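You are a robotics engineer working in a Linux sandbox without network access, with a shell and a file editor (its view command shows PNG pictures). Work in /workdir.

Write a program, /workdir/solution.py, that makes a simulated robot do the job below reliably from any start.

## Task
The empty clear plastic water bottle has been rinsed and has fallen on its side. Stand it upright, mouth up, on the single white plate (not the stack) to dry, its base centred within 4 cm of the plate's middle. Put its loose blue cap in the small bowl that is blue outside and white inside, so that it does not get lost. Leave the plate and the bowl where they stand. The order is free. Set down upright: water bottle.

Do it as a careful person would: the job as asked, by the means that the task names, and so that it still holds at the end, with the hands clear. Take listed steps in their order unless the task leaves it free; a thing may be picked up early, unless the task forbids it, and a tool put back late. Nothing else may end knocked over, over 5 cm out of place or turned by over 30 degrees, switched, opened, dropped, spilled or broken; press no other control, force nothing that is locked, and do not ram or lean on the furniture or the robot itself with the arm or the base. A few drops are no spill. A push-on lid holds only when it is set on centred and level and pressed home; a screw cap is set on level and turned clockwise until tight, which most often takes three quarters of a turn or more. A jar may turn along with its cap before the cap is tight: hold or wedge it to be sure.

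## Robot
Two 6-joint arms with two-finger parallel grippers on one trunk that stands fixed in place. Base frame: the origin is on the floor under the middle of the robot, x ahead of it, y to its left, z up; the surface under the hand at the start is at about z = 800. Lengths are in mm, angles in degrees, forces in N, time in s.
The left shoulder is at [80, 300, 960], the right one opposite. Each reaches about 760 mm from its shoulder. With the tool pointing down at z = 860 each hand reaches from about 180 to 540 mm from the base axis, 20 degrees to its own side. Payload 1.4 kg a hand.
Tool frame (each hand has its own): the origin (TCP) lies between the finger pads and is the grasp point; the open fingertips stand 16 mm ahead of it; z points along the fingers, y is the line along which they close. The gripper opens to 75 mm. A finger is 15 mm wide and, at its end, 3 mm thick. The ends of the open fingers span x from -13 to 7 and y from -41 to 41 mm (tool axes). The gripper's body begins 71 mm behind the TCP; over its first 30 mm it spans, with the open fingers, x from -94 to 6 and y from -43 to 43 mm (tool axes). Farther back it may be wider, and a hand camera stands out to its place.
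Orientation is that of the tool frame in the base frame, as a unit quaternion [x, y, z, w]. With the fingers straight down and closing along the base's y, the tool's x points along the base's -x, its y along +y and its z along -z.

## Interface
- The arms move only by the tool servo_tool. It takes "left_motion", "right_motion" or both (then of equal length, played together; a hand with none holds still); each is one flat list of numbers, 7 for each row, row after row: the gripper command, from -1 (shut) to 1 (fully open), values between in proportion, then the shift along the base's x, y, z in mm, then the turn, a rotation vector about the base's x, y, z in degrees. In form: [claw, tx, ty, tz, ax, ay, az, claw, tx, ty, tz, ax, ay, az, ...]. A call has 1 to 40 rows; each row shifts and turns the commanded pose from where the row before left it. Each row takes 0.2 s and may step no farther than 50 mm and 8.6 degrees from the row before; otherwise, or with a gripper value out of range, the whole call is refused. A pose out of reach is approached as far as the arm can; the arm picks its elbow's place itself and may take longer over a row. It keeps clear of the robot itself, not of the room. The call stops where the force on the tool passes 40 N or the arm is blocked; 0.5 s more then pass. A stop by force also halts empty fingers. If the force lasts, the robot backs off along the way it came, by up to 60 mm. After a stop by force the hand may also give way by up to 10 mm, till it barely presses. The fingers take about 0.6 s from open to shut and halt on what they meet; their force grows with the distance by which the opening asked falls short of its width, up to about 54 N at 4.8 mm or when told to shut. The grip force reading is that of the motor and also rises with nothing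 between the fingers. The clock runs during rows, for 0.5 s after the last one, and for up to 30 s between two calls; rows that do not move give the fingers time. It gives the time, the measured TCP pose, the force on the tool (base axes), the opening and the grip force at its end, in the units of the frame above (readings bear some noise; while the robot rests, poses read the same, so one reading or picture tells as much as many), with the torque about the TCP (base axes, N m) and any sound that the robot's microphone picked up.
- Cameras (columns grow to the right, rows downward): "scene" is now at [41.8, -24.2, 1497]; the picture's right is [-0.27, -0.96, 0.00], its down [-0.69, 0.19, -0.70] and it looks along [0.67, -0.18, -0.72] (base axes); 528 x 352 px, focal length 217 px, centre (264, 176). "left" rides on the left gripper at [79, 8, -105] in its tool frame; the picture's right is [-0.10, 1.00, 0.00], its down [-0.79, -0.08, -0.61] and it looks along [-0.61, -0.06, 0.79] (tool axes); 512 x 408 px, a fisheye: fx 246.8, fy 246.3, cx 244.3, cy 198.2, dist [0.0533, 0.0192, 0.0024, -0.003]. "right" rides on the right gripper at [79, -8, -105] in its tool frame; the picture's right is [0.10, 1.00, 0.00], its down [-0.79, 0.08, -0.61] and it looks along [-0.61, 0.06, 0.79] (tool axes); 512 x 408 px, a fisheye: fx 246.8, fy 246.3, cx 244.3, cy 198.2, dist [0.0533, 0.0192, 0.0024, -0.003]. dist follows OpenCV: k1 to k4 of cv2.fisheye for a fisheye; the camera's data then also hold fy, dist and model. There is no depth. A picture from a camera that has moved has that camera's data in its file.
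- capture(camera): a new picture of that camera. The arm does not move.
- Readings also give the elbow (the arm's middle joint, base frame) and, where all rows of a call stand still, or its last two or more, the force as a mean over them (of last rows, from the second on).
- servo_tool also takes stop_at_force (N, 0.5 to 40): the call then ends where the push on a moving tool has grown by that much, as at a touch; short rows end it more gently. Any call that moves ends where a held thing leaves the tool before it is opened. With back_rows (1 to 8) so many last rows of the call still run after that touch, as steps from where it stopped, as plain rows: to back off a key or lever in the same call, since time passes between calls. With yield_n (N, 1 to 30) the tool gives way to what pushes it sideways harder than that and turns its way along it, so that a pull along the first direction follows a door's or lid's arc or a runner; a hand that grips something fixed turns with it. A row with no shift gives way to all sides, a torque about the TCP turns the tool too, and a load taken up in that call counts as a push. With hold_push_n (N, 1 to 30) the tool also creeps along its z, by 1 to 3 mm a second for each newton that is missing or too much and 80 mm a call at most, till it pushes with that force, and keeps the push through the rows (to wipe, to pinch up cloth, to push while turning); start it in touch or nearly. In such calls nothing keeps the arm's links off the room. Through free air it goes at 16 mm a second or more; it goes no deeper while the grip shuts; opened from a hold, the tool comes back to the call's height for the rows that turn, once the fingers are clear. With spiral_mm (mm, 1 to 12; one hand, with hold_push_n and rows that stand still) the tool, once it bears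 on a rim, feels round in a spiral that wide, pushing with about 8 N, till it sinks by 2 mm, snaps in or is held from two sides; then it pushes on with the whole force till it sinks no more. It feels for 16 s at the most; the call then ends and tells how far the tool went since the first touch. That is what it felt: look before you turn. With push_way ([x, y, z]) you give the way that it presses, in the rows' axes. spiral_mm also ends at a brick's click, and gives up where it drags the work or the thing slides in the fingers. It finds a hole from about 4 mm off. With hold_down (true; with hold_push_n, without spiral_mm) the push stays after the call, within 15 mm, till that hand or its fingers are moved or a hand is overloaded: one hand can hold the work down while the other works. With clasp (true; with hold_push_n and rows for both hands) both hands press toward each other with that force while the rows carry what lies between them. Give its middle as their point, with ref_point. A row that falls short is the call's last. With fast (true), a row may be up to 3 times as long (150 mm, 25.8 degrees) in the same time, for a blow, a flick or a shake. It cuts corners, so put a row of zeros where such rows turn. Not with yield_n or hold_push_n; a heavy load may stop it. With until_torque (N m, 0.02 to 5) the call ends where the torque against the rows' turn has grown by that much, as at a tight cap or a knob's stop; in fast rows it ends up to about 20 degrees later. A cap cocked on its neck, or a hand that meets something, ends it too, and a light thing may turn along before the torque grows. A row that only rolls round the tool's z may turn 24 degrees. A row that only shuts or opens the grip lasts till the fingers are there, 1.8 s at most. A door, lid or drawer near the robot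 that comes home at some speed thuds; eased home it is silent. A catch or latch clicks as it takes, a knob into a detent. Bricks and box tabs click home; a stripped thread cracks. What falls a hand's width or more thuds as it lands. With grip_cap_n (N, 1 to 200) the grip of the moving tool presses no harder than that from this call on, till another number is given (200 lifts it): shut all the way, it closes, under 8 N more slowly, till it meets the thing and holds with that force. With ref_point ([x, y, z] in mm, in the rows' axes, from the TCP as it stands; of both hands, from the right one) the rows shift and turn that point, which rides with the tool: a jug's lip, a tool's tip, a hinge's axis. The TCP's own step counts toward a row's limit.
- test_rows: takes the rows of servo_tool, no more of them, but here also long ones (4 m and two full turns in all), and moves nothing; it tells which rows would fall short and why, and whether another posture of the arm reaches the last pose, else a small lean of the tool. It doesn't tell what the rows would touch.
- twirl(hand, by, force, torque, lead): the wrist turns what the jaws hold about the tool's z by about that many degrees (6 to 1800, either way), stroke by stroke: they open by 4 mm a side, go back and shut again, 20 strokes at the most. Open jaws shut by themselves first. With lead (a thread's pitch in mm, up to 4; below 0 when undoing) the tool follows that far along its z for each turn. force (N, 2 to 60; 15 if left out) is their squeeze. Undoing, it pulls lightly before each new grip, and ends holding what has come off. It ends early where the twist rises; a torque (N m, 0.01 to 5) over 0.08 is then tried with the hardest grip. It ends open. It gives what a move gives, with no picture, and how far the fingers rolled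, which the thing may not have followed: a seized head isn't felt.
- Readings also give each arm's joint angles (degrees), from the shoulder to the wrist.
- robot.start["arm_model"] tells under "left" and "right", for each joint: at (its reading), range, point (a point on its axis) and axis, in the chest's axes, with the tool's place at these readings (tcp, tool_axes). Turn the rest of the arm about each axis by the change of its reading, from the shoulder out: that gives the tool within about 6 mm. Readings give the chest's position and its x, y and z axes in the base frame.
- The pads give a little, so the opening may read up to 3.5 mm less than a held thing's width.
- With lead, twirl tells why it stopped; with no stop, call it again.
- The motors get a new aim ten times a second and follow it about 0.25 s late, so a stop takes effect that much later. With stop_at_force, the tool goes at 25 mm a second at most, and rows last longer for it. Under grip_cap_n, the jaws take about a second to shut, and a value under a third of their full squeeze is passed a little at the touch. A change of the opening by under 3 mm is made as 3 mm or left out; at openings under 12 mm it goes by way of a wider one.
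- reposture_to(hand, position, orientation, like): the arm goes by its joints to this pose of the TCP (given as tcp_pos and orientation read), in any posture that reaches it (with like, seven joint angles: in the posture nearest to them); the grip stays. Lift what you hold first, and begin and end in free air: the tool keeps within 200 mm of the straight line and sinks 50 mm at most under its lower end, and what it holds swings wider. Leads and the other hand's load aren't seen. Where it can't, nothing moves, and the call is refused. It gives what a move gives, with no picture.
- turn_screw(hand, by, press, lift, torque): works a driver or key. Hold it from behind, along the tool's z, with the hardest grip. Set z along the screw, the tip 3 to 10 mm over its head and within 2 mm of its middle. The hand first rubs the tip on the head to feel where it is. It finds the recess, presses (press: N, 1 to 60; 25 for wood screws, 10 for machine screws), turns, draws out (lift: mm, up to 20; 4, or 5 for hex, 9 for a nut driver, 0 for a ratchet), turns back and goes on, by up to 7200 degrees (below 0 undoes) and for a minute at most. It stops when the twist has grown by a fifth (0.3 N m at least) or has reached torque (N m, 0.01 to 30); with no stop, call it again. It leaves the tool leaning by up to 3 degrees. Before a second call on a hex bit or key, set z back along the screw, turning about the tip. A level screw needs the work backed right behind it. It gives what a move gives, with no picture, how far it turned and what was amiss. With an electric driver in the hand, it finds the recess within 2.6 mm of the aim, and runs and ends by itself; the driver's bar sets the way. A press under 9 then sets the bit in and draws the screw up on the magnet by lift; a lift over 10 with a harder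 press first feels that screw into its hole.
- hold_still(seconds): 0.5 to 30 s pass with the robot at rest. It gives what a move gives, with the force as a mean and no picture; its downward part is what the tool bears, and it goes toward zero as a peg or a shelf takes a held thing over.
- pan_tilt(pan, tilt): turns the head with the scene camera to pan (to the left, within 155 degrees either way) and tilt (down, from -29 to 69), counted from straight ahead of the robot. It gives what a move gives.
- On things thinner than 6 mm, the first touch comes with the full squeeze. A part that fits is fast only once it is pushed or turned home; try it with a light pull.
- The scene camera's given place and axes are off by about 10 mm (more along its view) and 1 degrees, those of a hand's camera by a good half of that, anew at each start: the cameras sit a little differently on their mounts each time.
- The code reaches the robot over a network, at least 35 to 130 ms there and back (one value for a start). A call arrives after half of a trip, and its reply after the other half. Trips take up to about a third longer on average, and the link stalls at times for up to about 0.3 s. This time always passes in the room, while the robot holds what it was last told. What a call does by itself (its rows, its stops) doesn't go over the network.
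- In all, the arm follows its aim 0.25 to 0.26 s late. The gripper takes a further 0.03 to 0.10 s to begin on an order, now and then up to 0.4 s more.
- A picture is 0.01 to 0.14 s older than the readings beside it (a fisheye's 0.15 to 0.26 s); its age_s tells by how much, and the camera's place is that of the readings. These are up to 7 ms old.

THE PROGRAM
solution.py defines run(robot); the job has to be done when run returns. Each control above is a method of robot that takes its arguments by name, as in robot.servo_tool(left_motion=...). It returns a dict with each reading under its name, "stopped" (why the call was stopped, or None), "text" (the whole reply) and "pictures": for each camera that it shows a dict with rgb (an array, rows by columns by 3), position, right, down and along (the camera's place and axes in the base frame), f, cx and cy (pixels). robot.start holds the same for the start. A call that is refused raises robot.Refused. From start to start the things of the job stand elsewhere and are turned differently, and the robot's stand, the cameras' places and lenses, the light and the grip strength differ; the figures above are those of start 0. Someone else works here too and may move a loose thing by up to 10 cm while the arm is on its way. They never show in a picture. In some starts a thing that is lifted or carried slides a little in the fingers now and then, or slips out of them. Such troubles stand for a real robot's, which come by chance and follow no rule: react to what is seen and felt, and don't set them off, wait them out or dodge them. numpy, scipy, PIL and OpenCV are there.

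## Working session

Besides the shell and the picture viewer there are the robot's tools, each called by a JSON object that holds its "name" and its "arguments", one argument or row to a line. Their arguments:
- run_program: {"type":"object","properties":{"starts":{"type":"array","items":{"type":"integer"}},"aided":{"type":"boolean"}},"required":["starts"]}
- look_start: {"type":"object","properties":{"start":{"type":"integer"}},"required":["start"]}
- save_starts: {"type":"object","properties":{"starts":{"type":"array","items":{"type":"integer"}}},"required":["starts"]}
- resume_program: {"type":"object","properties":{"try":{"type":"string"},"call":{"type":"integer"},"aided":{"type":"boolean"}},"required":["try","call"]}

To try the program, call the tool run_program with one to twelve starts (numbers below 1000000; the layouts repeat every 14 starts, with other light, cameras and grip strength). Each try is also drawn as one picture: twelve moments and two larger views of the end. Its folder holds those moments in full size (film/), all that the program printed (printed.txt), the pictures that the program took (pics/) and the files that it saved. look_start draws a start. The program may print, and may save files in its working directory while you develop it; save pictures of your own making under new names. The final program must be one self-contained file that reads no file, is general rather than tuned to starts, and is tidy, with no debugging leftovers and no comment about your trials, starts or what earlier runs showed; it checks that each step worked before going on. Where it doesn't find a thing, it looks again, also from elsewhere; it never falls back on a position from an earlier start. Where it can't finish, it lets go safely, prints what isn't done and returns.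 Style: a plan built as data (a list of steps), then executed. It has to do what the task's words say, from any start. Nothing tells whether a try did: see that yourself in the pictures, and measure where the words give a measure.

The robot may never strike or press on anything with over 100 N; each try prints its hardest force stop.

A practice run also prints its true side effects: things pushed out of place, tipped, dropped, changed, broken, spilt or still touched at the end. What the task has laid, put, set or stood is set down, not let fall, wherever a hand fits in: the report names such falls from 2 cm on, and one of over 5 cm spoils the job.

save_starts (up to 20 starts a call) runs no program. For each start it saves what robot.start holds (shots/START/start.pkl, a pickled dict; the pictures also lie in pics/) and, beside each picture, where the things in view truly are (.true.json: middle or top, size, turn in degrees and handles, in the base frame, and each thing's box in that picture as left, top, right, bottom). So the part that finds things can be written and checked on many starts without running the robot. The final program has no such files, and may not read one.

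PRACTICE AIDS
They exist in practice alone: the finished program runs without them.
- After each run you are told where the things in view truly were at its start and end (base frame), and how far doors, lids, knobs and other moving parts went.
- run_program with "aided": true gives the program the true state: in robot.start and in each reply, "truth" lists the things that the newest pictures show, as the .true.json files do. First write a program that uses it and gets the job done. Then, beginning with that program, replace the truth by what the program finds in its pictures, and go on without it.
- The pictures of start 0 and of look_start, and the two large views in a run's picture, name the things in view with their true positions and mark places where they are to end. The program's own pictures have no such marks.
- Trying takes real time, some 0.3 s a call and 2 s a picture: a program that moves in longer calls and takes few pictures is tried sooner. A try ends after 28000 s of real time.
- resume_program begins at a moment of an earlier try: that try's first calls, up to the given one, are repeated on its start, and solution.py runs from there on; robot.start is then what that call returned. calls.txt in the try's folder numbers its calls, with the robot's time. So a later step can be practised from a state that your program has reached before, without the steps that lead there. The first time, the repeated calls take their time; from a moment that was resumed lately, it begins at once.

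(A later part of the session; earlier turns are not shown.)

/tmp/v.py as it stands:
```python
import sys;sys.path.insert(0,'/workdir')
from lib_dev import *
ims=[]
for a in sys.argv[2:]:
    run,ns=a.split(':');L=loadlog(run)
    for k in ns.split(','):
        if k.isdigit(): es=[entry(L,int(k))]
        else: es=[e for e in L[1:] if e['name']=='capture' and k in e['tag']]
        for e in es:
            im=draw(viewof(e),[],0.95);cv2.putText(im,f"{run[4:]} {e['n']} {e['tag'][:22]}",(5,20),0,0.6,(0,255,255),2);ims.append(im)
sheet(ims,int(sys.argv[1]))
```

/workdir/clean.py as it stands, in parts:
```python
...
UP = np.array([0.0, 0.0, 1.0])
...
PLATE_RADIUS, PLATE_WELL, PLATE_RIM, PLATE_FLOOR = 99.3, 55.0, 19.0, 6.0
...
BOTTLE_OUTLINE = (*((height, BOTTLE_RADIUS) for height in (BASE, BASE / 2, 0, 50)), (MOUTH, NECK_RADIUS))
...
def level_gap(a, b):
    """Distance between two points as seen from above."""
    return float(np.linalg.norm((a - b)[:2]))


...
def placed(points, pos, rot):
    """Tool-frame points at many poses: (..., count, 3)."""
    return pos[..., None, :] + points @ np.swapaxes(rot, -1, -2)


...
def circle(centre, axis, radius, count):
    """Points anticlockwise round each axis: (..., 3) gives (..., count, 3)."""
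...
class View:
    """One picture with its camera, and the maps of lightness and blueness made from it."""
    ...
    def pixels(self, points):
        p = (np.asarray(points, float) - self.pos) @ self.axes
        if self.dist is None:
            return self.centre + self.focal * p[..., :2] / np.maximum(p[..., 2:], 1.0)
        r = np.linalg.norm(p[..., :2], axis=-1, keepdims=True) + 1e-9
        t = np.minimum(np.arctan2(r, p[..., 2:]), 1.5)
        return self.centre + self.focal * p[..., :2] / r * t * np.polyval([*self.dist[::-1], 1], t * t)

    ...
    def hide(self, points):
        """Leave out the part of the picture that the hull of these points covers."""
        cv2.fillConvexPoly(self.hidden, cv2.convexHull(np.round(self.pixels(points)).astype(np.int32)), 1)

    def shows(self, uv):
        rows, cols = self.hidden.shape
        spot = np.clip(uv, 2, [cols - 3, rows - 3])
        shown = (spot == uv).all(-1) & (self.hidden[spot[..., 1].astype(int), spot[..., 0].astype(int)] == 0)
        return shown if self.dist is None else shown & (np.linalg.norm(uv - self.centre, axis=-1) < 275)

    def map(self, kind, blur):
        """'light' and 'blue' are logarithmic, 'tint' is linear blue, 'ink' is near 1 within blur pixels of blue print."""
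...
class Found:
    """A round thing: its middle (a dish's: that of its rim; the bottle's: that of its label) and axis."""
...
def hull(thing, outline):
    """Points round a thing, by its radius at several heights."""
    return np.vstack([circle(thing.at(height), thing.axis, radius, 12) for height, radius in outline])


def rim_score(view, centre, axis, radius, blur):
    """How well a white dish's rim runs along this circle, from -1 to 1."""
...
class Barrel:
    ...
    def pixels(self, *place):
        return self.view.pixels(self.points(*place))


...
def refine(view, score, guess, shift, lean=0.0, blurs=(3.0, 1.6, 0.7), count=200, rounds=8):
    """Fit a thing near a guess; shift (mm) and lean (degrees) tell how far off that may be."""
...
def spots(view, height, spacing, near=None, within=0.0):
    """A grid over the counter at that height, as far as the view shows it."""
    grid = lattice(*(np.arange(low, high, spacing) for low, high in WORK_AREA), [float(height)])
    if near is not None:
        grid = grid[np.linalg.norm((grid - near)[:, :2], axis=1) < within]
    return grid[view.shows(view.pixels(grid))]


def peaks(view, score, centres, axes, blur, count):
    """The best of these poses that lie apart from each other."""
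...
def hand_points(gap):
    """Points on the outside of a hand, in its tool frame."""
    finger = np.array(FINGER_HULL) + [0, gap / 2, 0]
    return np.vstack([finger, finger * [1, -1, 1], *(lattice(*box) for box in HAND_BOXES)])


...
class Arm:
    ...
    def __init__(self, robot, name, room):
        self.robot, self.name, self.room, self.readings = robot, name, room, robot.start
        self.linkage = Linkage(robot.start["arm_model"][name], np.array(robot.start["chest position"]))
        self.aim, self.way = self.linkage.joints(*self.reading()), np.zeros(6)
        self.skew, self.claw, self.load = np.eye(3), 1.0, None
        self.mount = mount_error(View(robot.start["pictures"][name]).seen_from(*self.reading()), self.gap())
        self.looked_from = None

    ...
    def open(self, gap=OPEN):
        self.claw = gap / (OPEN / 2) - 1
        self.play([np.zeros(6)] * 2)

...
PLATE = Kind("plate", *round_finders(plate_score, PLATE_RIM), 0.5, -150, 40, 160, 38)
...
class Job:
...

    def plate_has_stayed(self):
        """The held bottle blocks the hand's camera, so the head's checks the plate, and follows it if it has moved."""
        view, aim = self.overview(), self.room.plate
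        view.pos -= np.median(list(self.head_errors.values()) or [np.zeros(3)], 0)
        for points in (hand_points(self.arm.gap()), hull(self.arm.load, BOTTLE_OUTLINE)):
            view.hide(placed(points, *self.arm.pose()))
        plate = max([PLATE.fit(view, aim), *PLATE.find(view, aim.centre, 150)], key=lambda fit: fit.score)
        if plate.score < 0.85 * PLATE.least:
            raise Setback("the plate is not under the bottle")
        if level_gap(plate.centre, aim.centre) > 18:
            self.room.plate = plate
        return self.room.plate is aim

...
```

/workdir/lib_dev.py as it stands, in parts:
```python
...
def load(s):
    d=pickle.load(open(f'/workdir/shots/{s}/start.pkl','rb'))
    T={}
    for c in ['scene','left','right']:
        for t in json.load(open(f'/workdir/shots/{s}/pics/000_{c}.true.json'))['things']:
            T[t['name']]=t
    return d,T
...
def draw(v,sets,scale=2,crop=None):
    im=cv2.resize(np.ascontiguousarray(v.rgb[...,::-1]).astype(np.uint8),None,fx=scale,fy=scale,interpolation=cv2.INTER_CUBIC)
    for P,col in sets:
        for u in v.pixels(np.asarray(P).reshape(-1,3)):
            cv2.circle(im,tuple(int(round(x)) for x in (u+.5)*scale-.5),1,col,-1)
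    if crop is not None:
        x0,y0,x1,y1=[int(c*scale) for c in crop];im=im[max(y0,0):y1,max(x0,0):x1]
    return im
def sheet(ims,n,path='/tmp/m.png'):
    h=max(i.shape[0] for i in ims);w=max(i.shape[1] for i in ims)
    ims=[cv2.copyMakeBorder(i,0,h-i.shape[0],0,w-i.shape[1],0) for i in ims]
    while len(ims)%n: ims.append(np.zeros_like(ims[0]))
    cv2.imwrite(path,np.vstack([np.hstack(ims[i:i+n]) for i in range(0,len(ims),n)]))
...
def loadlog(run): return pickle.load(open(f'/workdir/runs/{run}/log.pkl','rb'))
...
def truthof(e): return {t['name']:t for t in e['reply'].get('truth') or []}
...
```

{"name": "run_program", "arguments": {
  "starts": [56,57,58,59,60,61,62,63,64,66,67,68],
  "aided": true
}}

```text
start 56: the program ran to its end; ended at 144 s after 81 calls; force stops 0; side effects: none; picture: runs/014_start56/film.png
truly, at the start (base frame, mm): water bottle middle [530.0, 135.0, 837.0], turned -111.0 degrees; side plate middle [489.0, -22.0, 810.0], turned 6.0 degrees; lid middle [450.0, -200.0, 806.0], turned -90.0 degrees; rice bowl middle [455.0, -305.0, 829.0], turned -83.0 degrees; sink stopper middle [530.0, 280.0, 813.0], turned 0.0 degrees; top left unit drawer middle [499.0, 605.0, 689.0], slid to 0.0 (shut 0.0, open 273.0); sesame oil bottle middle [766.0, 491.0, 870.0], turned -30.0 degrees; bottle cap middle [766.0, 491.0, 917.0], turned -30.0 degrees; blue colander middle [801.0, -396.0, 860.0], turned -90.0 degrees; top right unit drawer middle [499.0, -675.0, 688.0], slid to 0.0 (shut 0.0, open 273.0); vinegar bottle middle [821.0, 449.0, 880.0], turned -20.0 degrees
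truly, at the end (base frame, mm): water bottle middle [482.0, -20.0, 913.0], turned -55.0 degrees; side plate middle [489.0, -22.0, 810.0], turned 6.0 degrees; lid middle [459.0, -304.0, 814.0], turned -56.0 degrees; rice bowl middle [455.0, -305.0, 829.0], turned -83.0 degrees; sink stopper middle [530.0, 280.0, 813.0], turned 0.0 degrees; top left unit drawer middle [499.0, 605.0, 689.0], slid to 0.0 (shut 0.0, open 273.0); top right unit drawer middle [499.0, -675.0, 688.0], slid to 0.0 (shut 0.0, open 273.0); bottle cap middle [766.0, 491.0, 917.0], turned -30.0 degrees
truly, parts that move: top left unit drawer slides from 0 (shut) to 273 (open) mm: 0 at the start, 0 to 0 on the way, 0 at the end; top right unit drawer slides from 0 (shut) to 273 (open) mm: 0 at the start, 0 to 0 on the way, 0 at the end; right sink cupboard door turns from 0 (shut) to 108 (open) degrees: 0 at the start, 0 to 0 on the way, 0 at the end; left sink cupboard door turns from 0 (shut) to 108 (open) degrees: 0 at the start, 0 to 0 on the way, 0 at the end
   !! injected belief shift of cap before grasp_cap: [ -0.5 -34.7   0. ]
Setback while trying to put the cap in the bowl: the cap is no longer where it was
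Done: the bottle stands on the plate, the cap is in the bowl.

start 57: the program ran to its end; ended at 149 s after 83 calls; force stops 0; side effects: none; picture: runs/014_start57/film.png
truly, at the start (base frame, mm): water bottle middle [535.0, 104.0, 843.0], turned 141.0 degrees; side plate middle [538.0, 46.0, 810.0], turned 144.0 degrees; lid middle [450.0, -200.0, 806.0], turned -90.0 degrees; rice bowl middle [481.0, -373.0, 829.0], turned -103.0 degrees; sink stopper middle [530.0, 280.0, 813.0], turned 0.0 degrees; top left unit drawer middle [499.0, 605.0, 689.0], slid to 0.0 (shut 0.0, open 273.0); sesame oil bottle middle [766.0, 491.0, 870.0], turned -30.0 degrees; bottle cap middle [766.0, 491.0, 917.0], turned -30.0 degrees; blue colander middle [801.0, -396.0, 860.0], turned -90.0 degrees; top right unit drawer middle [499.0, -675.0, 688.0], slid to 0.0 (shut 0.0, open 273.0); vinegar bottle middle [821.0, 449.0, 880.0], turned -20.0 degrees
truly, at the end (base frame, mm): water bottle middle [548.0, 45.0, 913.0], turned -68.0 degrees; side plate middle [538.0, 46.0, 810.0], turned 144.0 degrees; lid middle [484.0, -375.0, 814.0], turned -113.0 degrees; rice bowl middle [481.0, -373.0, 829.0], turned -103.0 degrees; sink stopper middle [530.0, 280.0, 813.0], turned 0.0 degrees; top left unit drawer middle [499.0, 605.0, 689.0], slid to 0.0 (shut 0.0, open 273.0); top right unit drawer middle [499.0, -675.0, 688.0], slid to 0.0 (shut 0.0, open 273.0); bottle cap middle [766.0, 491.0, 917.0], turned -30.0 degrees
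truly, parts that move: top left unit drawer slides from 0 (shut) to 273 (open) mm: 0 at the start, 0 to 0 on the way, 0 at the end; top right unit drawer slides from 0 (shut) to 273 (open) mm: 0 at the start, 0 to 0 on the way, 0 at the end; right sink cupboard door turns from 0 (shut) to 108 (open) degrees: 0 at the start, 0 to 0 on the way, 0 at the end; second right unit drawer slides from 0 (shut) to 273 (open) mm: 0 at the start, 0 to 0 on the way, 0 at the end; left sink cupboard door turns from 0 (shut) to 108 (open) degrees: 0 at the start, 0 to 0 on the way, 0 at the end
   !! injected belief shift of cap before grasp_cap: [-21.6  37.4   0. ]
Setback while trying to put the cap in the bowl: the cap is no longer where it was
Done: the bottle stands on the plate, the cap is in the bowl.

start 58: the program ran to its end; ended at 125 s after 74 calls; force stops 0; side effects: none; picture: runs/014_start58/film.png
truly, at the start (base frame, mm): water bottle middle [580.0, 96.0, 841.0], turned -164.0 degrees; side plate middle [601.0, -49.0, 810.0], turned -46.0 degrees; lid middle [500.0, -250.0, 806.0], turned -90.0 degrees; rice bowl middle [528.0, -425.0, 829.0], turned -19.0 degrees; sink stopper middle [580.0, 230.0, 813.0], turned 0.0 degrees; top left unit drawer middle [549.0, 555.0, 689.0], slid to 0.0 (shut 0.0, open 273.0); sesame oil bottle middle [816.0, 441.0, 870.0], turned -30.0 degrees; bottle cap middle [816.0, 441.0, 917.0], turned -30.0 degrees; second left unit drawer middle [549.0, 555.0, 555.0], slid to 0.0 (shut 0.0, open 273.0)
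truly, at the end (base frame, mm): water bottle middle [601.0, -49.0, 913.0], turned -75.0 degrees; side plate middle [601.0, -49.0, 810.0], turned -46.0 degrees; lid middle [526.0, -425.0, 814.0], turned -112.0 degrees; rice bowl middle [528.0, -425.0, 829.0], turned -19.0 degrees; sink stopper middle [580.0, 230.0, 813.0], turned 0.0 degrees; top left unit drawer middle [549.0, 555.0, 689.0], slid to 0.0 (shut 0.0, open 273.0)
truly, parts that move: top left unit drawer slides from 0 (shut) to 273 (open) mm: 0 at the start, 0 to 0 on the way, 0 at the end; second left unit drawer slides from 0 (shut) to 273 (open) mm: 0 at the start, 0 to 0 on the way, 0 at the end; top right unit drawer slides from 0 (shut) to 273 (open) mm: 0 at the start, 0 to 0 on the way, 0 at the end; right sink cupboard door turns from 0 (shut) to 108 (open) degrees: 0 at the start, 0 to 0 on the way, 0 at the end; second right unit drawer slides from 0 (shut) to 273 (open) mm: 0 at the start, 0 to 0 on the way, 0 at the end; left sink cupboard door turns from 0 (shut) to 108 (open) degrees: 0 at the start, 0 to 0 on the way, 0 at the end
   !! injected belief shift of plate before grasp_bottle: [ 38.2 -90.6   0. ]
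Done: the bottle stands on the plate, the cap is in the bowl.

start 59: the program ran to its end; ended at 137 s after 79 calls; force stops 0; side effects: none; picture: runs/014_start59/film.png
truly, at the start (base frame, mm): water bottle middle [485.0, 132.0, 834.0], turned 176.0 degrees; side plate middle [434.0, -56.0, 810.0], turned -98.0 degrees; lid middle [400.0, -200.0, 806.0], turned -90.0 degrees; rice bowl middle [472.0, -295.0, 829.0], turned 179.0 degrees; sink stopper middle [480.0, 280.0, 813.0], turned 0.0 degrees; top left unit drawer middle [449.0, 605.0, 689.0], slid to 0.0 (shut 0.0, open 273.0); blue colander middle [751.0, -396.0, 860.0], turned -90.0 degrees; sesame oil bottle middle [716.0, 491.0, 870.0], turned -30.0 degrees; bottle cap middle [716.0, 491.0, 917.0], turned -30.0 degrees; vinegar bottle middle [771.0, 449.0, 880.0], turned -20.0 degrees; bottle cap middle [771.0, 449.0, 954.0], turned -20.0 degrees; chilli oil bottle middle [763.0, 506.0, 877.0], turned -50.0 degrees; bottle cap middle [763.0, 506.0, 930.0], turned -50.0 degrees; top right unit drawer middle [449.0, -675.0, 688.0], slid to 0.0 (shut 0.0, open 273.0); jar lid middle [738.0, 578.0, 902.0], turned -90.0 degrees; nail brush middle [630.0, -670.0, 817.0], turned -75.0 degrees
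truly, at the end (base frame, mm): water bottle middle [432.0, -50.0, 913.0], turned -65.0 degrees; side plate middle [434.0, -56.0, 810.0], turned -98.0 degrees; lid middle [472.0, -294.0, 814.0], turned -106.0 degrees; rice bowl middle [472.0, -295.0, 829.0], turned 179.0 degrees; sink stopper middle [480.0, 280.0, 813.0], turned 0.0 degrees; top left unit drawer middle [449.0, 605.0, 689.0], slid to 0.0 (shut 0.0, open 273.0); bottle cap middle [716.0, 491.0, 917.0], turned -30.0 degrees; top right unit drawer middle [449.0, -675.0, 688.0], slid to 0.0 (shut 0.0, open 273.0); sesame oil bottle middle [716.0, 491.0, 870.0], turned -30.0 degrees; nail brush middle [630.0, -670.0, 817.0], turned -75.0 degrees; jar lid middle [738.0, 578.0, 902.0], turned -90.0 degrees; bottle cap middle [771.0, 449.0, 954.0], turned -20.0 degrees; bottle cap middle [763.0, 506.0, 930.0], turned -50.0 degrees; blue colander middle [751.0, -396.0, 860.0], turned -90.0 degrees
truly, parts that move: top left unit drawer slides from 0 (shut) to 273 (open) mm: 0 at the start, 0 to 0 on the way, 0 at the end; top right unit drawer slides from 0 (shut) to 273 (open) mm: 0 at the start, 0 to 0 on the way, 0 at the end; right sink cupboard door turns from 0 (shut) to 108 (open) degrees: 0 at the start, 0 to 0 on the way, 0 at the end; left sink cupboard door turns from 0 (shut) to 108 (open) degrees: 0 at the start, 0 to 0 on the way, 0 at the end
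   !! injected belief shift of cap before grasp_cap: [32.5 -3.6  0. ]
Setback while trying to put the cap in the bowl: the cap is no longer where it was
Done: the bottle stands on the plate, the cap is in the bowl.

start 60: the program ran to its end; ended at 138 s after 81 calls; force stops 0; side effects: none; picture: runs/014_start60/film.png
truly, at the start (base frame, mm): water bottle middle [530.0, 186.0, 840.0], turned -97.0 degrees; side plate middle [489.0, 40.0, 810.0], turned -84.0 degrees; lid middle [450.0, -150.0, 806.0], turned -90.0 degrees; rice bowl middle [508.0, -336.0, 829.0], turned -169.0 degrees; sink stopper middle [530.0, 330.0, 813.0], turned 0.0 degrees; top right unit drawer middle [499.0, -625.0, 688.0], slid to 0.0 (shut 0.0, open 273.0); blue colander middle [801.0, -346.0, 860.0], turned -90.0 degrees; top left unit drawer middle [499.0, 655.0, 689.0], slid to 0.0 (shut 0.0, open 273.0); nail brush middle [680.0, -620.0, 817.0], turned -75.0 degrees; sesame oil bottle middle [766.0, 541.0, 870.0], turned -30.0 degrees; bottle cap middle [766.0, 541.0, 917.0], turned -30.0 degrees
truly, at the end (base frame, mm): water bottle middle [485.0, 44.0, 913.0], turned -45.0 degrees; side plate middle [489.0, 40.0, 810.0], turned -84.0 degrees; lid middle [506.0, -338.0, 814.0], turned -115.0 degrees; rice bowl middle [508.0, -336.0, 829.0], turned -169.0 degrees; sink stopper middle [530.0, 330.0, 813.0], turned 0.0 degrees; top right unit drawer middle [499.0, -625.0, 688.0], slid to 0.0 (shut 0.0, open 273.0); top left unit drawer middle [499.0, 655.0, 689.0], slid to 0.0 (shut 0.0, open 273.0); nail brush middle [680.0, -620.0, 817.0], turned -75.0 degrees
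truly, parts that move: top right unit drawer slides from 0 (shut) to 273 (open) mm: 0 at the start, 0 to 0 on the way, 0 at the end; top left unit drawer slides from 0 (shut) to 273 (open) mm: 0 at the start, 0 to 0 on the way, 0 at the end; right sink cupboard door turns from 0 (shut) to 108 (open) degrees: 0 at the start, 0 to 0 on the way, 0 at the end; second right unit drawer slides from 0 (shut) to 273 (open) mm: 0 at the start, 0 to 0 on the way, 0 at the end; left sink cupboard door turns from 0 (shut) to 108 (open) degrees: 0 at the start, 0 to 0 on the way, 0 at the end
   !! injected belief shift of cap before grasp_cap: [-33.2 -65.7   0. ]
Setback while trying to put the cap in the bowl: the cap is no longer where it was
Done: the bottle stands on the plate, the cap is in the bowl.

start 61: the program ran to its end; ended at 123 s after 70 calls; force stops 0; side effects: none; picture: runs/014_start61/film.png
truly, at the start (base frame, mm): water bottle middle [538.0, 197.0, 844.0], turned -166.0 degrees; side plate middle [544.0, 57.0, 810.0], turned -160.0 degrees; lid middle [450.0, -150.0, 806.0], turned -90.0 degrees; rice bowl middle [493.0, -263.0, 829.0], turned -22.0 degrees; sink stopper middle [530.0, 330.0, 813.0], turned 0.0 degrees; top right unit drawer middle [499.0, -625.0, 688.0], slid to 0.0 (shut 0.0, open 273.0); blue colander middle [801.0, -346.0, 860.0], turned -90.0 degrees; top left unit drawer middle [499.0, 655.0, 689.0], slid to 0.0 (shut 0.0, open 273.0); nail brush middle [680.0, -620.0, 817.0], turned -75.0 degrees; sesame oil bottle middle [766.0, 541.0, 870.0], turned -30.0 degrees; bottle cap middle [766.0, 541.0, 917.0], turned -30.0 degrees
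truly, at the end (base frame, mm): water bottle middle [549.0, 61.0, 913.0], turned -50.0 degrees; side plate middle [544.0, 57.0, 810.0], turned -160.0 degrees; lid middle [490.0, -264.0, 814.0], turned -86.0 degrees; rice bowl middle [493.0, -263.0, 829.0], turned -22.0 degrees; sink stopper middle [530.0, 330.0, 813.0], turned 0.0 degrees; top right unit drawer middle [499.0, -625.0, 688.0], slid to 0.0 (shut 0.0, open 273.0); top left unit drawer middle [499.0, 655.0, 689.0], slid to 0.0 (shut 0.0, open 273.0); nail brush middle [680.0, -620.0, 817.0], turned -75.0 degrees
truly, parts that move: top right unit drawer slides from 0 (shut) to 273 (open) mm: 0 at the start, 0 to 0 on the way, 0 at the end; top left unit drawer slides from 0 (shut) to 273 (open) mm: 0 at the start, 0 to 0 on the way, 0 at the end; right sink cupboard door turns from 0 (shut) to 108 (open) degrees: 0 at the start, 0 to 0 on the way, 0 at the end; left sink cupboard door turns from 0 (shut) to 108 (open) degrees: 0 at the start, 0 to 0 on the way, 0 at the end
   !! injected belief shift of bottle before find_bottle: [-33.1 -58.    0. ]
Done: the bottle stands on the plate, the cap is in the bowl.

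start 62: the program ran to its end; ended at 128 s after 73 calls; force stops 0; side effects: none; picture: runs/014_start62/film.png
truly, at the start (base frame, mm): water bottle middle [535.0, 132.0, 834.0], turned 176.0 degrees; side plate middle [537.0, -56.0, 810.0], turned -94.0 degrees; lid middle [450.0, -200.0, 806.0], turned -90.0 degrees; rice bowl middle [550.0, -270.0, 829.0], turned -90.0 degrees; sink stopper middle [530.0, 280.0, 813.0], turned 0.0 degrees; top left unit drawer middle [499.0, 605.0, 689.0], slid to 0.0 (shut 0.0, open 273.0); sesame oil bottle middle [766.0, 491.0, 870.0], turned -30.0 degrees; bottle cap middle [766.0, 491.0, 917.0], turned -30.0 degrees; blue colander middle [801.0, -396.0, 860.0], turned -90.0 degrees; top right unit drawer middle [499.0, -675.0, 688.0], slid to 0.0 (shut 0.0, open 273.0); vinegar bottle middle [821.0, 449.0, 880.0], turned -20.0 degrees
truly, at the end (base frame, mm): water bottle middle [542.0, -55.0, 913.0], turned -68.0 degrees; side plate middle [537.0, -56.0, 810.0], turned -94.0 degrees; lid middle [538.0, -272.0, 814.0], turned -101.0 degrees; rice bowl middle [550.0, -270.0, 829.0], turned -90.0 degrees; sink stopper middle [530.0, 280.0, 813.0], turned 0.0 degrees; top left unit drawer middle [499.0, 605.0, 689.0], slid to 0.0 (shut 0.0, open 273.0); top right unit drawer middle [499.0, -675.0, 688.0], slid to 0.0 (shut 0.0, open 273.0)
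truly, parts that move: top left unit drawer slides from 0 (shut) to 273 (open) mm: 0 at the start, 0 to 0 on the way, 0 at the end; top right unit drawer slides from 0 (shut) to 273 (open) mm: 0 at the start, 0 to 0 on the way, 0 at the end; right sink cupboard door turns from 0 (shut) to 108 (open) degrees: 0 at the start, 0 to 0 on the way, 0 at the end; left sink cupboard door turns from 0 (shut) to 108 (open) degrees: 0 at the start, 0 to 0 on the way, 0 at the end
   !! injected belief shift of plate before turn_bottle: [-1.8 40.1  0. ]
Done: the bottle stands on the plate, the cap is in the bowl.

start 63: the program ran to its end; ended at 125 s after 75 calls; force stops 0; side effects: none; picture: runs/014_start63/film.png
truly, at the start (base frame, mm): water bottle middle [535.0, 112.0, 846.0], turned 135.0 degrees; side plate middle [532.0, 35.0, 810.0], turned 60.0 degrees; lid middle [450.0, -200.0, 806.0], turned -90.0 degrees; rice bowl middle [495.0, -325.0, 829.0], turned -37.0 degrees; sink stopper middle [530.0, 280.0, 813.0], turned 0.0 degrees; top left unit drawer middle [499.0, 605.0, 689.0], slid to 0.0 (shut 0.0, open 273.0); blue colander middle [801.0, -396.0, 860.0], turned -90.0 degrees; sesame oil bottle middle [766.0, 491.0, 870.0], turned -30.0 degrees; bottle cap middle [766.0, 491.0, 917.0], turned -30.0 degrees; top right unit drawer middle [499.0, -675.0, 688.0], slid to 0.0 (shut 0.0, open 273.0)
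truly, at the end (base frame, mm): water bottle middle [524.0, 38.0, 913.0], turned -74.0 degrees; side plate middle [532.0, 35.0, 810.0], turned 60.0 degrees; lid middle [496.0, -325.0, 814.0], turned -107.0 degrees; rice bowl middle [495.0, -325.0, 829.0], turned -37.0 degrees; sink stopper middle [530.0, 280.0, 813.0], turned 0.0 degrees; top left unit drawer middle [499.0, 605.0, 689.0], slid to 0.0 (shut 0.0, open 273.0); top right unit drawer middle [499.0, -675.0, 688.0], slid to 0.0 (shut 0.0, open 273.0); bottle cap middle [766.0, 491.0, 917.0], turned -30.0 degrees
truly, parts that move: top left unit drawer slides from 0 (shut) to 273 (open) mm: 0 at the start, 0 to 0 on the way, 0 at the end; top right unit drawer slides from 0 (shut) to 273 (open) mm: 0 at the start, 0 to 0 on the way, 0 at the end; right sink cupboard door turns from 0 (shut) to 108 (open) degrees: 0 at the start, 0 to 0 on the way, 0 at the end; second right unit drawer slides from 0 (shut) to 273 (open) mm: 0 at the start, 0 to 0 on the way, 0 at the end; left sink cupboard door turns from 0 (shut) to 108 (open) degrees: 0 at the start, 0 to 0 on the way, 0 at the end
   !! injected belief shift of bowl before carry_cap: [40.9 61.2  0. ]
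Done: the bottle stands on the plate, the cap is in the bowl.

start 64: the program ran to its end; ended at 187 s after 102 calls; force stops 0; side effects: none; picture: runs/014_start64/film.png
truly, at the start (base frame, mm): water bottle middle [532.0, 87.0, 836.0], turned -180.0 degrees; side plate middle [567.0, -74.0, 810.0], turned -145.0 degrees; lid middle [450.0, -250.0, 806.0], turned -90.0 degrees; rice bowl middle [504.0, -385.0, 829.0], turned 138.0 degrees; sink stopper middle [530.0, 230.0, 813.0], turned 0.0 degrees; top left unit drawer middle [499.0, 555.0, 689.0], slid to 0.0 (shut 0.0, open 273.0); sesame oil bottle middle [766.0, 441.0, 870.0], turned -30.0 degrees; bottle cap middle [766.0, 441.0, 917.0], turned -30.0 degrees; blue colander middle [801.0, -446.0, 860.0], turned -90.0 degrees; second left unit drawer middle [499.0, 555.0, 555.0], slid to 0.0 (shut 0.0, open 273.0); vinegar bottle middle [821.0, 399.0, 880.0], turned -20.0 degrees; bottle cap middle [821.0, 399.0, 954.0], turned -20.0 degrees; chilli oil bottle middle [813.0, 456.0, 877.0], turned -50.0 degrees; bottle cap middle [813.0, 456.0, 930.0], turned -50.0 degrees
truly, at the end (base frame, mm): water bottle middle [552.0, -67.0, 913.0], turned -63.0 degrees; side plate middle [567.0, -74.0, 810.0], turned -145.0 degrees; lid middle [498.0, -383.0, 814.0], turned -110.0 degrees; rice bowl middle [504.0, -385.0, 829.0], turned 138.0 degrees; sink stopper middle [530.0, 230.0, 813.0], turned 0.0 degrees; top left unit drawer middle [499.0, 555.0, 689.0], slid to 0.0 (shut 0.0, open 273.0); bottle cap middle [766.0, 441.0, 917.0], turned -30.0 degrees
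truly, parts that move: top left unit drawer slides from 0 (shut) to 273 (open) mm: 0 at the start, 0 to 0 on the way, 0 at the end; second left unit drawer slides from 0 (shut) to 273 (open) mm: 0 at the start, 0 to 0 on the way, 0 at the end; top right unit drawer slides from 0 (shut) to 273 (open) mm: 0 at the start, 0 to 0 on the way, 0 at the end; right sink cupboard door turns from 0 (shut) to 108 (open) degrees: 0 at the start, 0 to 0 on the way, 0 at the end; second right unit drawer slides from 0 (shut) to 273 (open) mm: 0 at the start, 0 to 0 on the way, 0 at the end; left sink cupboard door turns from 0 (shut) to 108 (open) degrees: 0 at the start, 0 to 0 on the way, 0 at the end
   !! injected belief shift of plate before grasp_bottle: [-86.2 -37.8   0. ]
Setback while trying to stand the bottle on the plate: the plate is not under the bottle
Done: the bottle stands on the plate, the cap is in the bowl.

start 66: the simulator could not run this start; take another

start 67: the program ran to its end; ended at 193 s after 104 calls; force stops 0; side effects: none; picture: runs/014_start67/film.png
truly, at the start (base frame, mm): water bottle middle [535.0, 132.0, 834.0], turned 176.0 degrees; side plate middle [548.0, -67.0, 810.0], turned 91.0 degrees; lid middle [450.0, -200.0, 806.0], turned -90.0 degrees; rice bowl middle [514.0, -329.0, 829.0], turned 73.0 degrees; sink stopper middle [530.0, 280.0, 813.0], turned 0.0 degrees; top left unit drawer middle [499.0, 605.0, 689.0], slid to 0.0 (shut 0.0, open 273.0); sesame oil bottle middle [766.0, 491.0, 870.0], turned -30.0 degrees; bottle cap middle [766.0, 491.0, 917.0], turned -30.0 degrees; blue colander middle [801.0, -396.0, 860.0], turned -90.0 degrees; top right unit drawer middle [499.0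, -675.0, 688.0], slid to 0.0 (shut 0.0, open 273.0); vinegar bottle middle [821.0, 449.0, 880.0], turned -20.0 degrees
truly, at the end (base frame, mm): water bottle middle [564.0, -60.0, 913.0], turned -95.0 degrees; side plate middle [548.0, -67.0, 810.0], turned 91.0 degrees; lid middle [515.0, -329.0, 814.0], turned -106.0 degrees; rice bowl middle [514.0, -329.0, 829.0], turned 73.0 degrees; sink stopper middle [530.0, 280.0, 813.0], turned 0.0 degrees; top left unit drawer middle [499.0, 605.0, 689.0], slid to 0.0 (shut 0.0, open 273.0); top right unit drawer middle [499.0, -675.0, 688.0], slid to 0.0 (shut 0.0, open 273.0); bottle cap middle [766.0, 491.0, 917.0], turned -30.0 degrees
truly, parts that move: top left unit drawer slides from 0 (shut) to 273 (open) mm: 0 at the start, 0 to 0 on the way, 0 at the end; top right unit drawer slides from 0 (shut) to 273 (open) mm: 0 at the start, 0 to 0 on the way, 0 at the end; right sink cupboard door turns from 0 (shut) to 108 (open) degrees: 0 at the start, 0 to 0 on the way, 0 at the end; second right unit drawer slides from 0 (shut) to 273 (open) mm: 0 at the start, 0 to 0 on the way, 0 at the end; left sink cupboard door turns from 0 (shut) to 108 (open) degrees: 0 at the start, 0 to 0 on the way, 0 at the end
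   !! injected belief shift of plate before grasp_bottle: [-59.7   9.8   0. ]
Setback while trying to stand the bottle on the plate: the plate is not under the bottle
Done: the bottle stands on the plate, the cap is in the bowl.

start 68: the program ran to its end; ended at 202 s after 105 calls; force stops 0; side effects: none; picture: runs/014_start68/film.png
truly, at the start (base frame, mm): water bottle middle [525.0, 113.0, 848.0], turned 55.0 degrees; side plate middle [538.0, 31.0, 810.0], turned -107.0 degrees; lid middle [450.0, -200.0, 806.0], turned -90.0 degrees; rice bowl middle [534.0, -305.0, 829.0], turned -179.0 degrees; sink stopper middle [530.0, 280.0, 813.0], turned 0.0 degrees; top left unit drawer middle [499.0, 605.0, 689.0], slid to 0.0 (shut 0.0, open 273.0); sesame oil bottle middle [766.0, 491.0, 870.0], turned -30.0 degrees; bottle cap middle [766.0, 491.0, 917.0], turned -30.0 degrees; blue colander middle [801.0, -396.0, 860.0], turned -90.0 degrees; top right unit drawer middle [499.0, -675.0, 688.0], slid to 0.0 (shut 0.0, open 273.0); vinegar bottle middle [821.0, 449.0, 880.0], turned -20.0 degrees
truly, at the end (base frame, mm): water bottle middle [531.0, 32.0, 913.0], turned -42.0 degrees; side plate middle [538.0, 31.0, 810.0], turned -107.0 degrees; lid middle [536.0, -307.0, 814.0], turned -106.0 degrees; rice bowl middle [534.0, -305.0, 829.0], turned -179.0 degrees; sink stopper middle [530.0, 280.0, 813.0], turned 0.0 degrees; top left unit drawer middle [499.0, 605.0, 689.0], slid to 0.0 (shut 0.0, open 273.0); top right unit drawer middle [499.0, -675.0, 688.0], slid to 0.0 (shut 0.0, open 273.0); bottle cap middle [766.0, 491.0, 917.0], turned -30.0 degrees
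truly, parts that move: top left unit drawer slides from 0 (shut) to 273 (open) mm: 0 at the start, 0 to 0 on the way, 0 at the end; top right unit drawer slides from 0 (shut) to 273 (open) mm: 0 at the start, 0 to 0 on the way, 0 at the end; right sink cupboard door turns from 0 (shut) to 108 (open) degrees: 0 at the start, 0 to 0 on the way, 0 at the end; left sink cupboard door turns from 0 (shut) to 108 (open) degrees: 0 at the start, 0 to 0 on the way, 0 at the end
   !! injected belief shift of plate before turn_bottle: [-37.4 -73.4   0. ]
Setback while trying to stand the bottle on the plate: the plate is not under the bottle
Done: the bottle stands on the plate, the cap is in the bowl.
```

```bash
cd /workdir && cat > /tmp/evp.py <<'E'
import sys,glob,os,re;os.environ['OMP_NUM_THREADS']='1';sys.path.insert(0,'/workdir')
from lib_dev import *
from clean import *
np.set_printoptions(precision=1,suppress=True,linewidth=200)
S=[]
for path in sorted(glob.glob('/workdir/runs/0*/log.pkl')):
    run=path.split('/')[-2]
    if int(run[:3])<9: continue
    L=loadlog(run);T={}
    for i,e in enumerate(L):
        T.update(truthof(e))
        if e.get('name')=='capture' and 'plate_has' in e['tag']:
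            p=[k for k in L[:i] if 'view' in k][-1]
            if not p['load']: continue
            S.append(dict(run=run,n=e['n'],reply=dict(pictures=e['reply']['pictures']),pose=p['pose'],load=p['load'],room=p['room'],truth=T['side plate'],gap=60))
pickle.dump(S,open('/tmp/plateset.pkl','wb'));out=[]
for e in S:
    v=View(e['reply']['pictures']['scene']);t=np.array(e['truth']['centre'])+[0,0,9]
    for pts in (hand_points(60),hull(Found(**e['load']),BOTTLE_OUTLINE)): v.hide(placed(pts,*e['pose']))
    fits=PLATE.find(v,t,150);f=fits[0] if fits else Found(t)
    false=max([x.score for x in fits if level_gap(x.centre,f.centre)>25]+[0])
    out.append((round(f.score,2),e['run'][4:],e['n'],(f.centre-t)[:2].round().tolist(),round(false,2),round(float(v.shows(v.pixels(circle(t,UP,PLATE_RADIUS,64))).mean()),2)))
out.sort();print(len(out));[print(o) for o in out[:22]];print('false',sorted(o[4] for o in out)[-6:])
E
python3 /tmp/evp.py; python3 /tmp/v.py 3 014_start64:plate_has 014_start67:plate_has 014_start68:plate_has
```

```text
41
(0.19, 'start68', 49, [-95.0, -56.0], 0.15, 0.0)
(0.35, 'start64', 43, [112.0, 47.0], 0.32, 0.19)
(0.41, 'start29', 92, [1.0, -10.0], 0.18, 0.48)
(0.53, 'start58', 49, [-4.0, 5.0], 0.18, 0.5)
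(0.56, 'start63', 51, [6.0, -3.0], 0.17, 0.53)
(0.57, 'start33', 47, [2.0, -5.0], 0.16, 0.55)
(0.59, 'start61', 48, [1.0, -1.0], 0.19, 0.55)
(0.6, 'start30', 46, [-1.0, -4.0], 0.29, 0.52)
(0.63, 'start22', 48, [-2.0, 3.0], 0.38, 0.52)
(0.65, 'start68', 83, [-6.0, 3.0], 0.16, 0.48)
(0.66, 'start60', 59, [-3.0, -4.0], 0.19, 0.55)
(0.68, 'start53', 75, [-0.0, 11.0], 0.26, 0.55)
(0.68, 'start57', 61, [1.0, -2.0], 0.09, 0.48)
(0.69, 'start26', 50, [-5.0, 0.0], 0.21, 0.52)
(0.73, 'start52', 45, [0.0, -5.0], 0.18, 0.53)
(0.74, 'start36', 50, [2.0, 2.0], 0, 0.5)
(0.75, 'start46', 67, [-2.0, 1.0], 0, 0.55)
(0.76, 'start28', 45, [-2.0, -3.0], 0.28, 0.53)
(0.76, 'start67', 46, [5.0, -7.0], 0.23, 0.5)
(0.77, 'start32', 47, [-4.0, -3.0], 0.21, 0.55)
(0.77, 'start44', 73, [-6.0, 2.0], 0.22, 0.52)
(0.77, 'start49', 94, [-5.0, -1.0], 0, 0.53)
false [0.28, 0.29, 0.29, 0.31, 0.32, 0.38]
```

View /tmp/m.png

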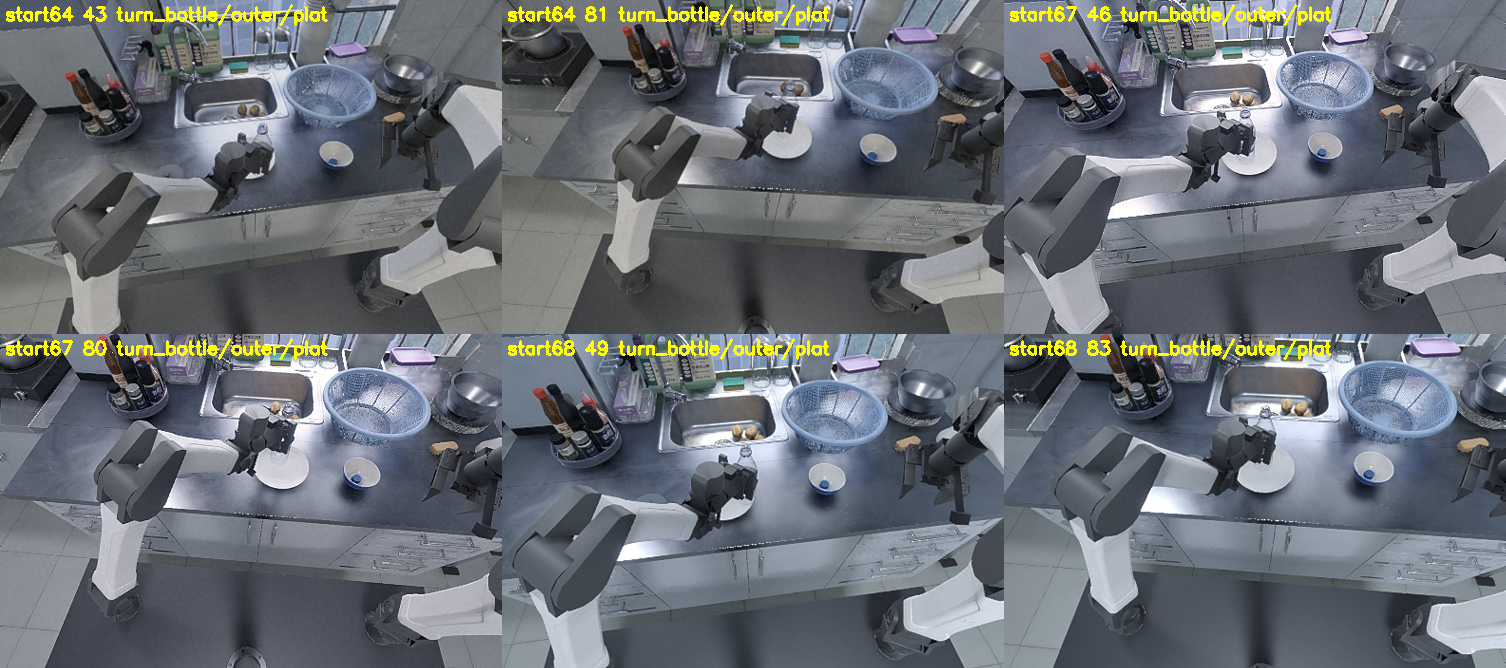

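```bash
cd /workdir && sed -n '/injected/,$p' runs/014_start67/trace.txt | grep -v -E " look " | cut -c1-200 | sed -n '12,30p'; grep -n -E "stayed|Setback" runs/010_start29/trace.txt runs/014_start58/trace.txt runs/014_start63/trace.txt| cut -c1-220; python3 - <<'E'
import sys;sys.path.insert(0,'/workdir')
from lib_dev import *
from clean import *
S=pickle.load(open('/tmp/plateset.pkl','rb'));ims=[]
for e in S:
    if (e['run'][4:],e['n']) in (('start29',92),('start58',49),('start63',51),('start67',46),('start33',47),('start61',48)):
        v=View(e['reply']['pictures']['scene']);t=np.array(e['truth']['centre'])+[0,0,9]
        for pts in (hand_points(60),hull(Found(**e['load']),BOTTLE_OUTLINE)): v.hide(placed(pts,*e['pose']))
        f=PLATE.find(v,t,150)[0];c=circle(f.centre,UP,PLATE_RADIUS,64);sh=v.shows(v.pixels(c));u=v.pixels(t)
        print(e['run'],f.score,rim_score(v,f.centre[None],UP[None],PLATE_RADIUS,0.7))
        ims.append(draw(v,[(c[sh],(0,255,0)),(c[~sh],(0,0,255))],5,(u[0]-50,u[1]-45,u[0]+50,u[1]+35)))
sheet(ims,3)
E
```

```text
42 t73 left slide [538. 124. 889.] err [-0.9  1.  -4.7] 0.6deg slack 14 lean 19 gap 60.9
     held bottle 0.84 at [539. 129. 879.] err [ 0.6 -4.8  2.2] tilt 91.1/91 hd -91 grip [-1.8  0.7  4.8] slant [ -0.8 -12. ]
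44 t81 left travel [491. -53. 958.] err [-0.8  1.5 -1.2] 0.6deg slack 37 lean 78 gap 58.8
     held bottle 0.66 at [498. -59. 943.] err [-8.6 -7.7 -0.7] tilt 1.3/2 hd -68 grip [ 3.7 -0.1 12.7] slant [ -1.4 -11.9]
  46 plate_has_stayed raised the plate is not under the bottle
Setback while trying to stand the bottle on the plate: the plate is not under the bottle
48 t86 left slide [490. -51. 959.] err [-0.5  0.1 -6.5] 0.8deg slack 38 lean 77 gap 58.8
49 t92 left travel [537. 124. 883.] err [ 0.5 -0.7  2. ] 0.6deg slack 10 lean 19 gap 58.2
50 t93 left slide [537. 124. 858.] err [-1.4 -0.6 -3.1] 0.5deg slack 15 lean 19 gap 58.2
54 touched [883.7, 975.8, 975.8, 975.8, 975.5, 973.9, 881.0, 850.8, 848.1, 846.1, 845.3, 845.9]
55 grip 1.00 -> 75.0 0.1
56 t101 left slide [520. 108. 917.] err [ 0.3  2.1 -4.2] 0.7deg slack 2 lean 19 gap 75.0
57 grip 1.00 -> 75.0 0.0
58 t107 left travel [ 330.  435. 1000.] err [-0.1 -0.2 -0.1] 0.2deg slack 17 lean 15 gap 75.0
     hint plate 0.61 at [565. -63. 820.] err [17.4  3.7  0.8]  | plate 0.26 at [443. 402. 819.] err [-104.5  468.7   -0.3] 
     hint bowl 0.77 at [ 525. -327.  857.] err [10.9  2.1  0.4]  | bowl 0.76 at [ 526. -327.  857.] err [11.6  2.  -0.4] 
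     hint bottle 1.00 at [563. 147. 837.] err [21.2  7.3  5.2] tilt 98.7/92 hd -88 | bottle 1.00 at [565. 147. 836.] err [22.5  7.5  3.7] tilt 97.7/92 hd -89 | bottle 0.99 at [566. 148. 834.] err [24.
     hint cap 0.40 at [ 522. -306.  807.] err [ 7.  22.7 -6.9]  | cap 0.35 at [ 501. -340.  806.] err [-13.6 -11.2  -7.7]  | cap 0.29 at [ 716. -396.  806.] err [201.1 -66.9  -7.9] 
61 t116 left travel [485.  -6. 986.] err [ 3.  -0.9  2.3] 0.6deg slack 43 lean 38 gap 75.0
runs/010_start29/trace.txt:101:     stayed True plate 0.74 at [538.  35. 821.] err [ -0.4 -10.5   2.2]  [array([-26.9,  15.9,   0. ]), array([-25.,  10.,   0.]), array([-29.3,  11.2,  -0. ])]
runs/014_start58/trace.txt:65:     stayed False plate 0.80 at [596. -52. 820.] err [-5.1 -2.9  0.5]  [array([-14. ,  16.7,  -0. ]), array([-10.7,  12.3,   0. ]), array([-2.2, 16.2, -0. ]), array([-0.7, 13.2, -0. ])]
runs/014_start58/trace.txt:69:     stayed True plate 0.80 at [596. -52. 820.] err [-5.1 -2.9  0.5]  [array([-14. ,  16.7,  -0. ]), array([-10.7,  12.3,   0. ]), array([-2.2, 16.2, -0. ]), array([-0.7, 13.2, -0. ])]
runs/014_start63/trace.txt:68:     stayed True plate 0.82 at [530.  37. 820.] err [-1.6  2.3  1.2]  [array([-14.5,   0.7,   0. ]), array([-20.9,  -1.8,   0. ]), array([-20. ,   2.7,   0. ]), array([-6.4,  1.4, -0. ])]
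010_start29 0.41117153745709045 [0.41117154]
010_start33 0.5654971148516681 [0.56549711]
014_start58 0.5301032066345215 [0.53010321]
014_start61 0.587814222063337 [0.58781422]
014_start63 0.5645756441004136 [0.56451955]
014_start67 0.758064866065979 [0.75802481]
```

View /tmp/m.png

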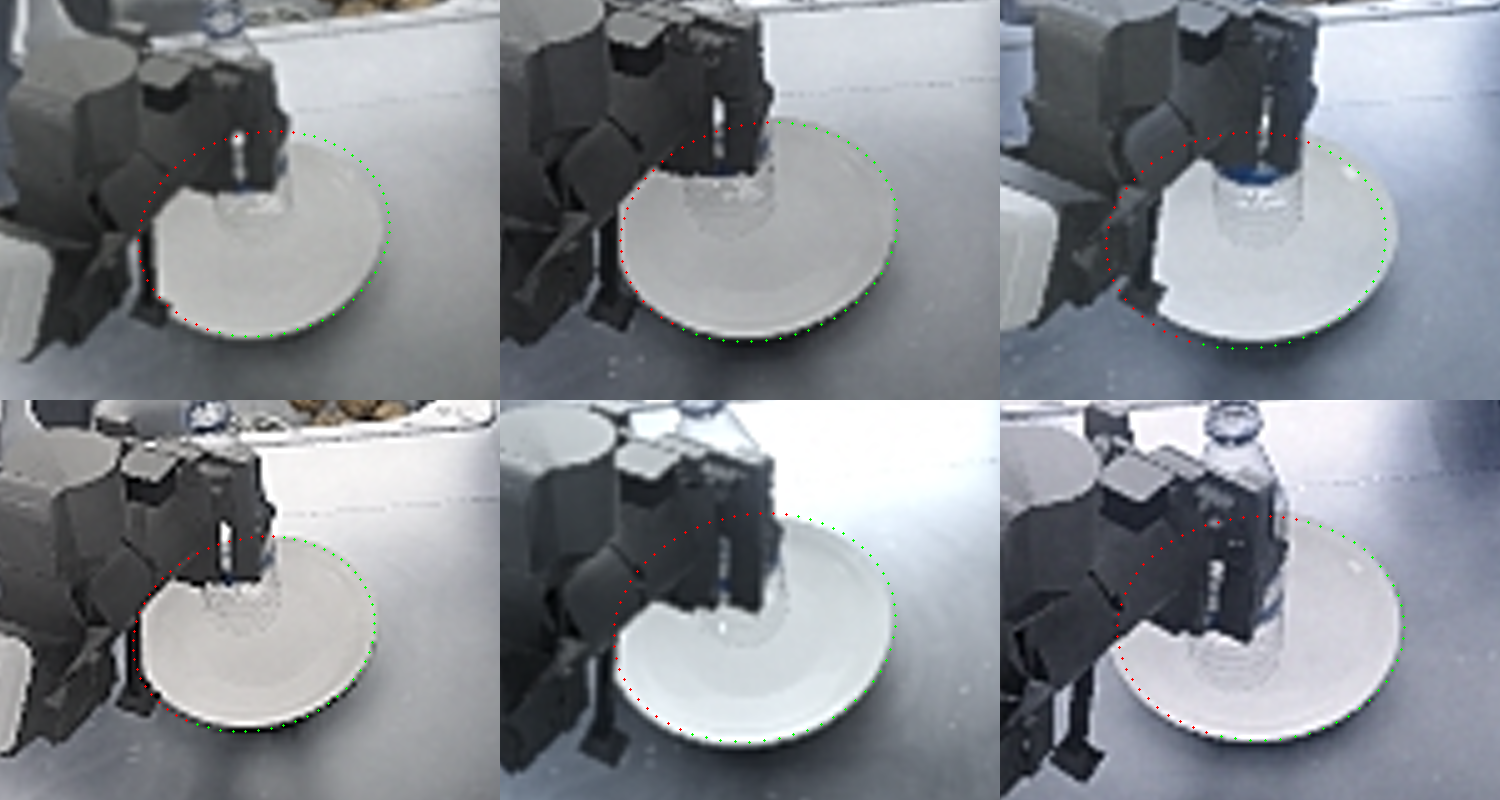

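```bash
cd /workdir && cat > /tmp/evp2.py <<'E'
import sys,os,time;os.environ['OMP_NUM_THREADS']='1';sys.path.insert(0,'/workdir')
from lib_dev import *
import clean
from clean import *
from multiprocessing import Pool
cv2.setNumThreads(1)
np.set_printoptions(precision=2,suppress=True,linewidth=200)
S=pickle.load(open('/tmp/plateset.pkl','rb'));S=[e for e in S if (e['run'][4:],e['n']) not in (('start68',49),('start64',43))]
def job(a):
    i,k,(sp,blur,spread,count,rounds)=a;e=S[i];rng=np.random.default_rng(i*7+k)
    v=View(e['reply']['pictures']['scene']);t=np.array(e['truth']['centre'])+[0,0,9];v.pos+=rng.normal(0,3,3)*[1,1,0]
    for pts in (hand_points(60),hull(Found(**e['load']),BOTTLE_OUTLINE)): v.hide(placed(pts,*e['pose']))
    t0=time.process_time()
    grid=spots(v,819,sp,t,150);rough=peaks(v,plate_score,grid,np.tile(UP,(len(grid),1)),blur,4)
    return max(refine(v,plate_score,g,[spread,spread,1],0,(0.7,),count,rounds).score for g in rough),time.process_time()-t0
if __name__=='__main__':
  for par in ((5,1.0,4,80,5),(5,1.0,6,200,6),(3.5,1.0,4,80,5),(5,1.4,5,120,6),(3.5,0.7,4,120,5)):
    with Pool(2) as p: R=np.array(p.map(job,[(i,k,par) for i in range(len(S)) for k in range(4)]))
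    print(par,np.quantile(R[:,0],[0,.02,.05,.1,.25,.5]),R[:,1].mean().round(2))
E
python3 /tmp/evp2.py
```

```text
(5, 1.0, 4, 80, 5) [0.18 0.23 0.57 0.6  0.68 0.78] 0.08
(5, 1.0, 6, 200, 6) [0.49 0.54 0.59 0.61 0.7  0.78] 0.12
(3.5, 1.0, 4, 80, 5) [0.18 0.21 0.57 0.6  0.67 0.78] 0.1
(5, 1.4, 5, 120, 6) [0.28 0.5  0.58 0.61 0.7  0.78] 0.1
(3.5, 0.7, 4, 120, 5) [0.18 0.26 0.57 0.61 0.69 0.78] 0.11
```

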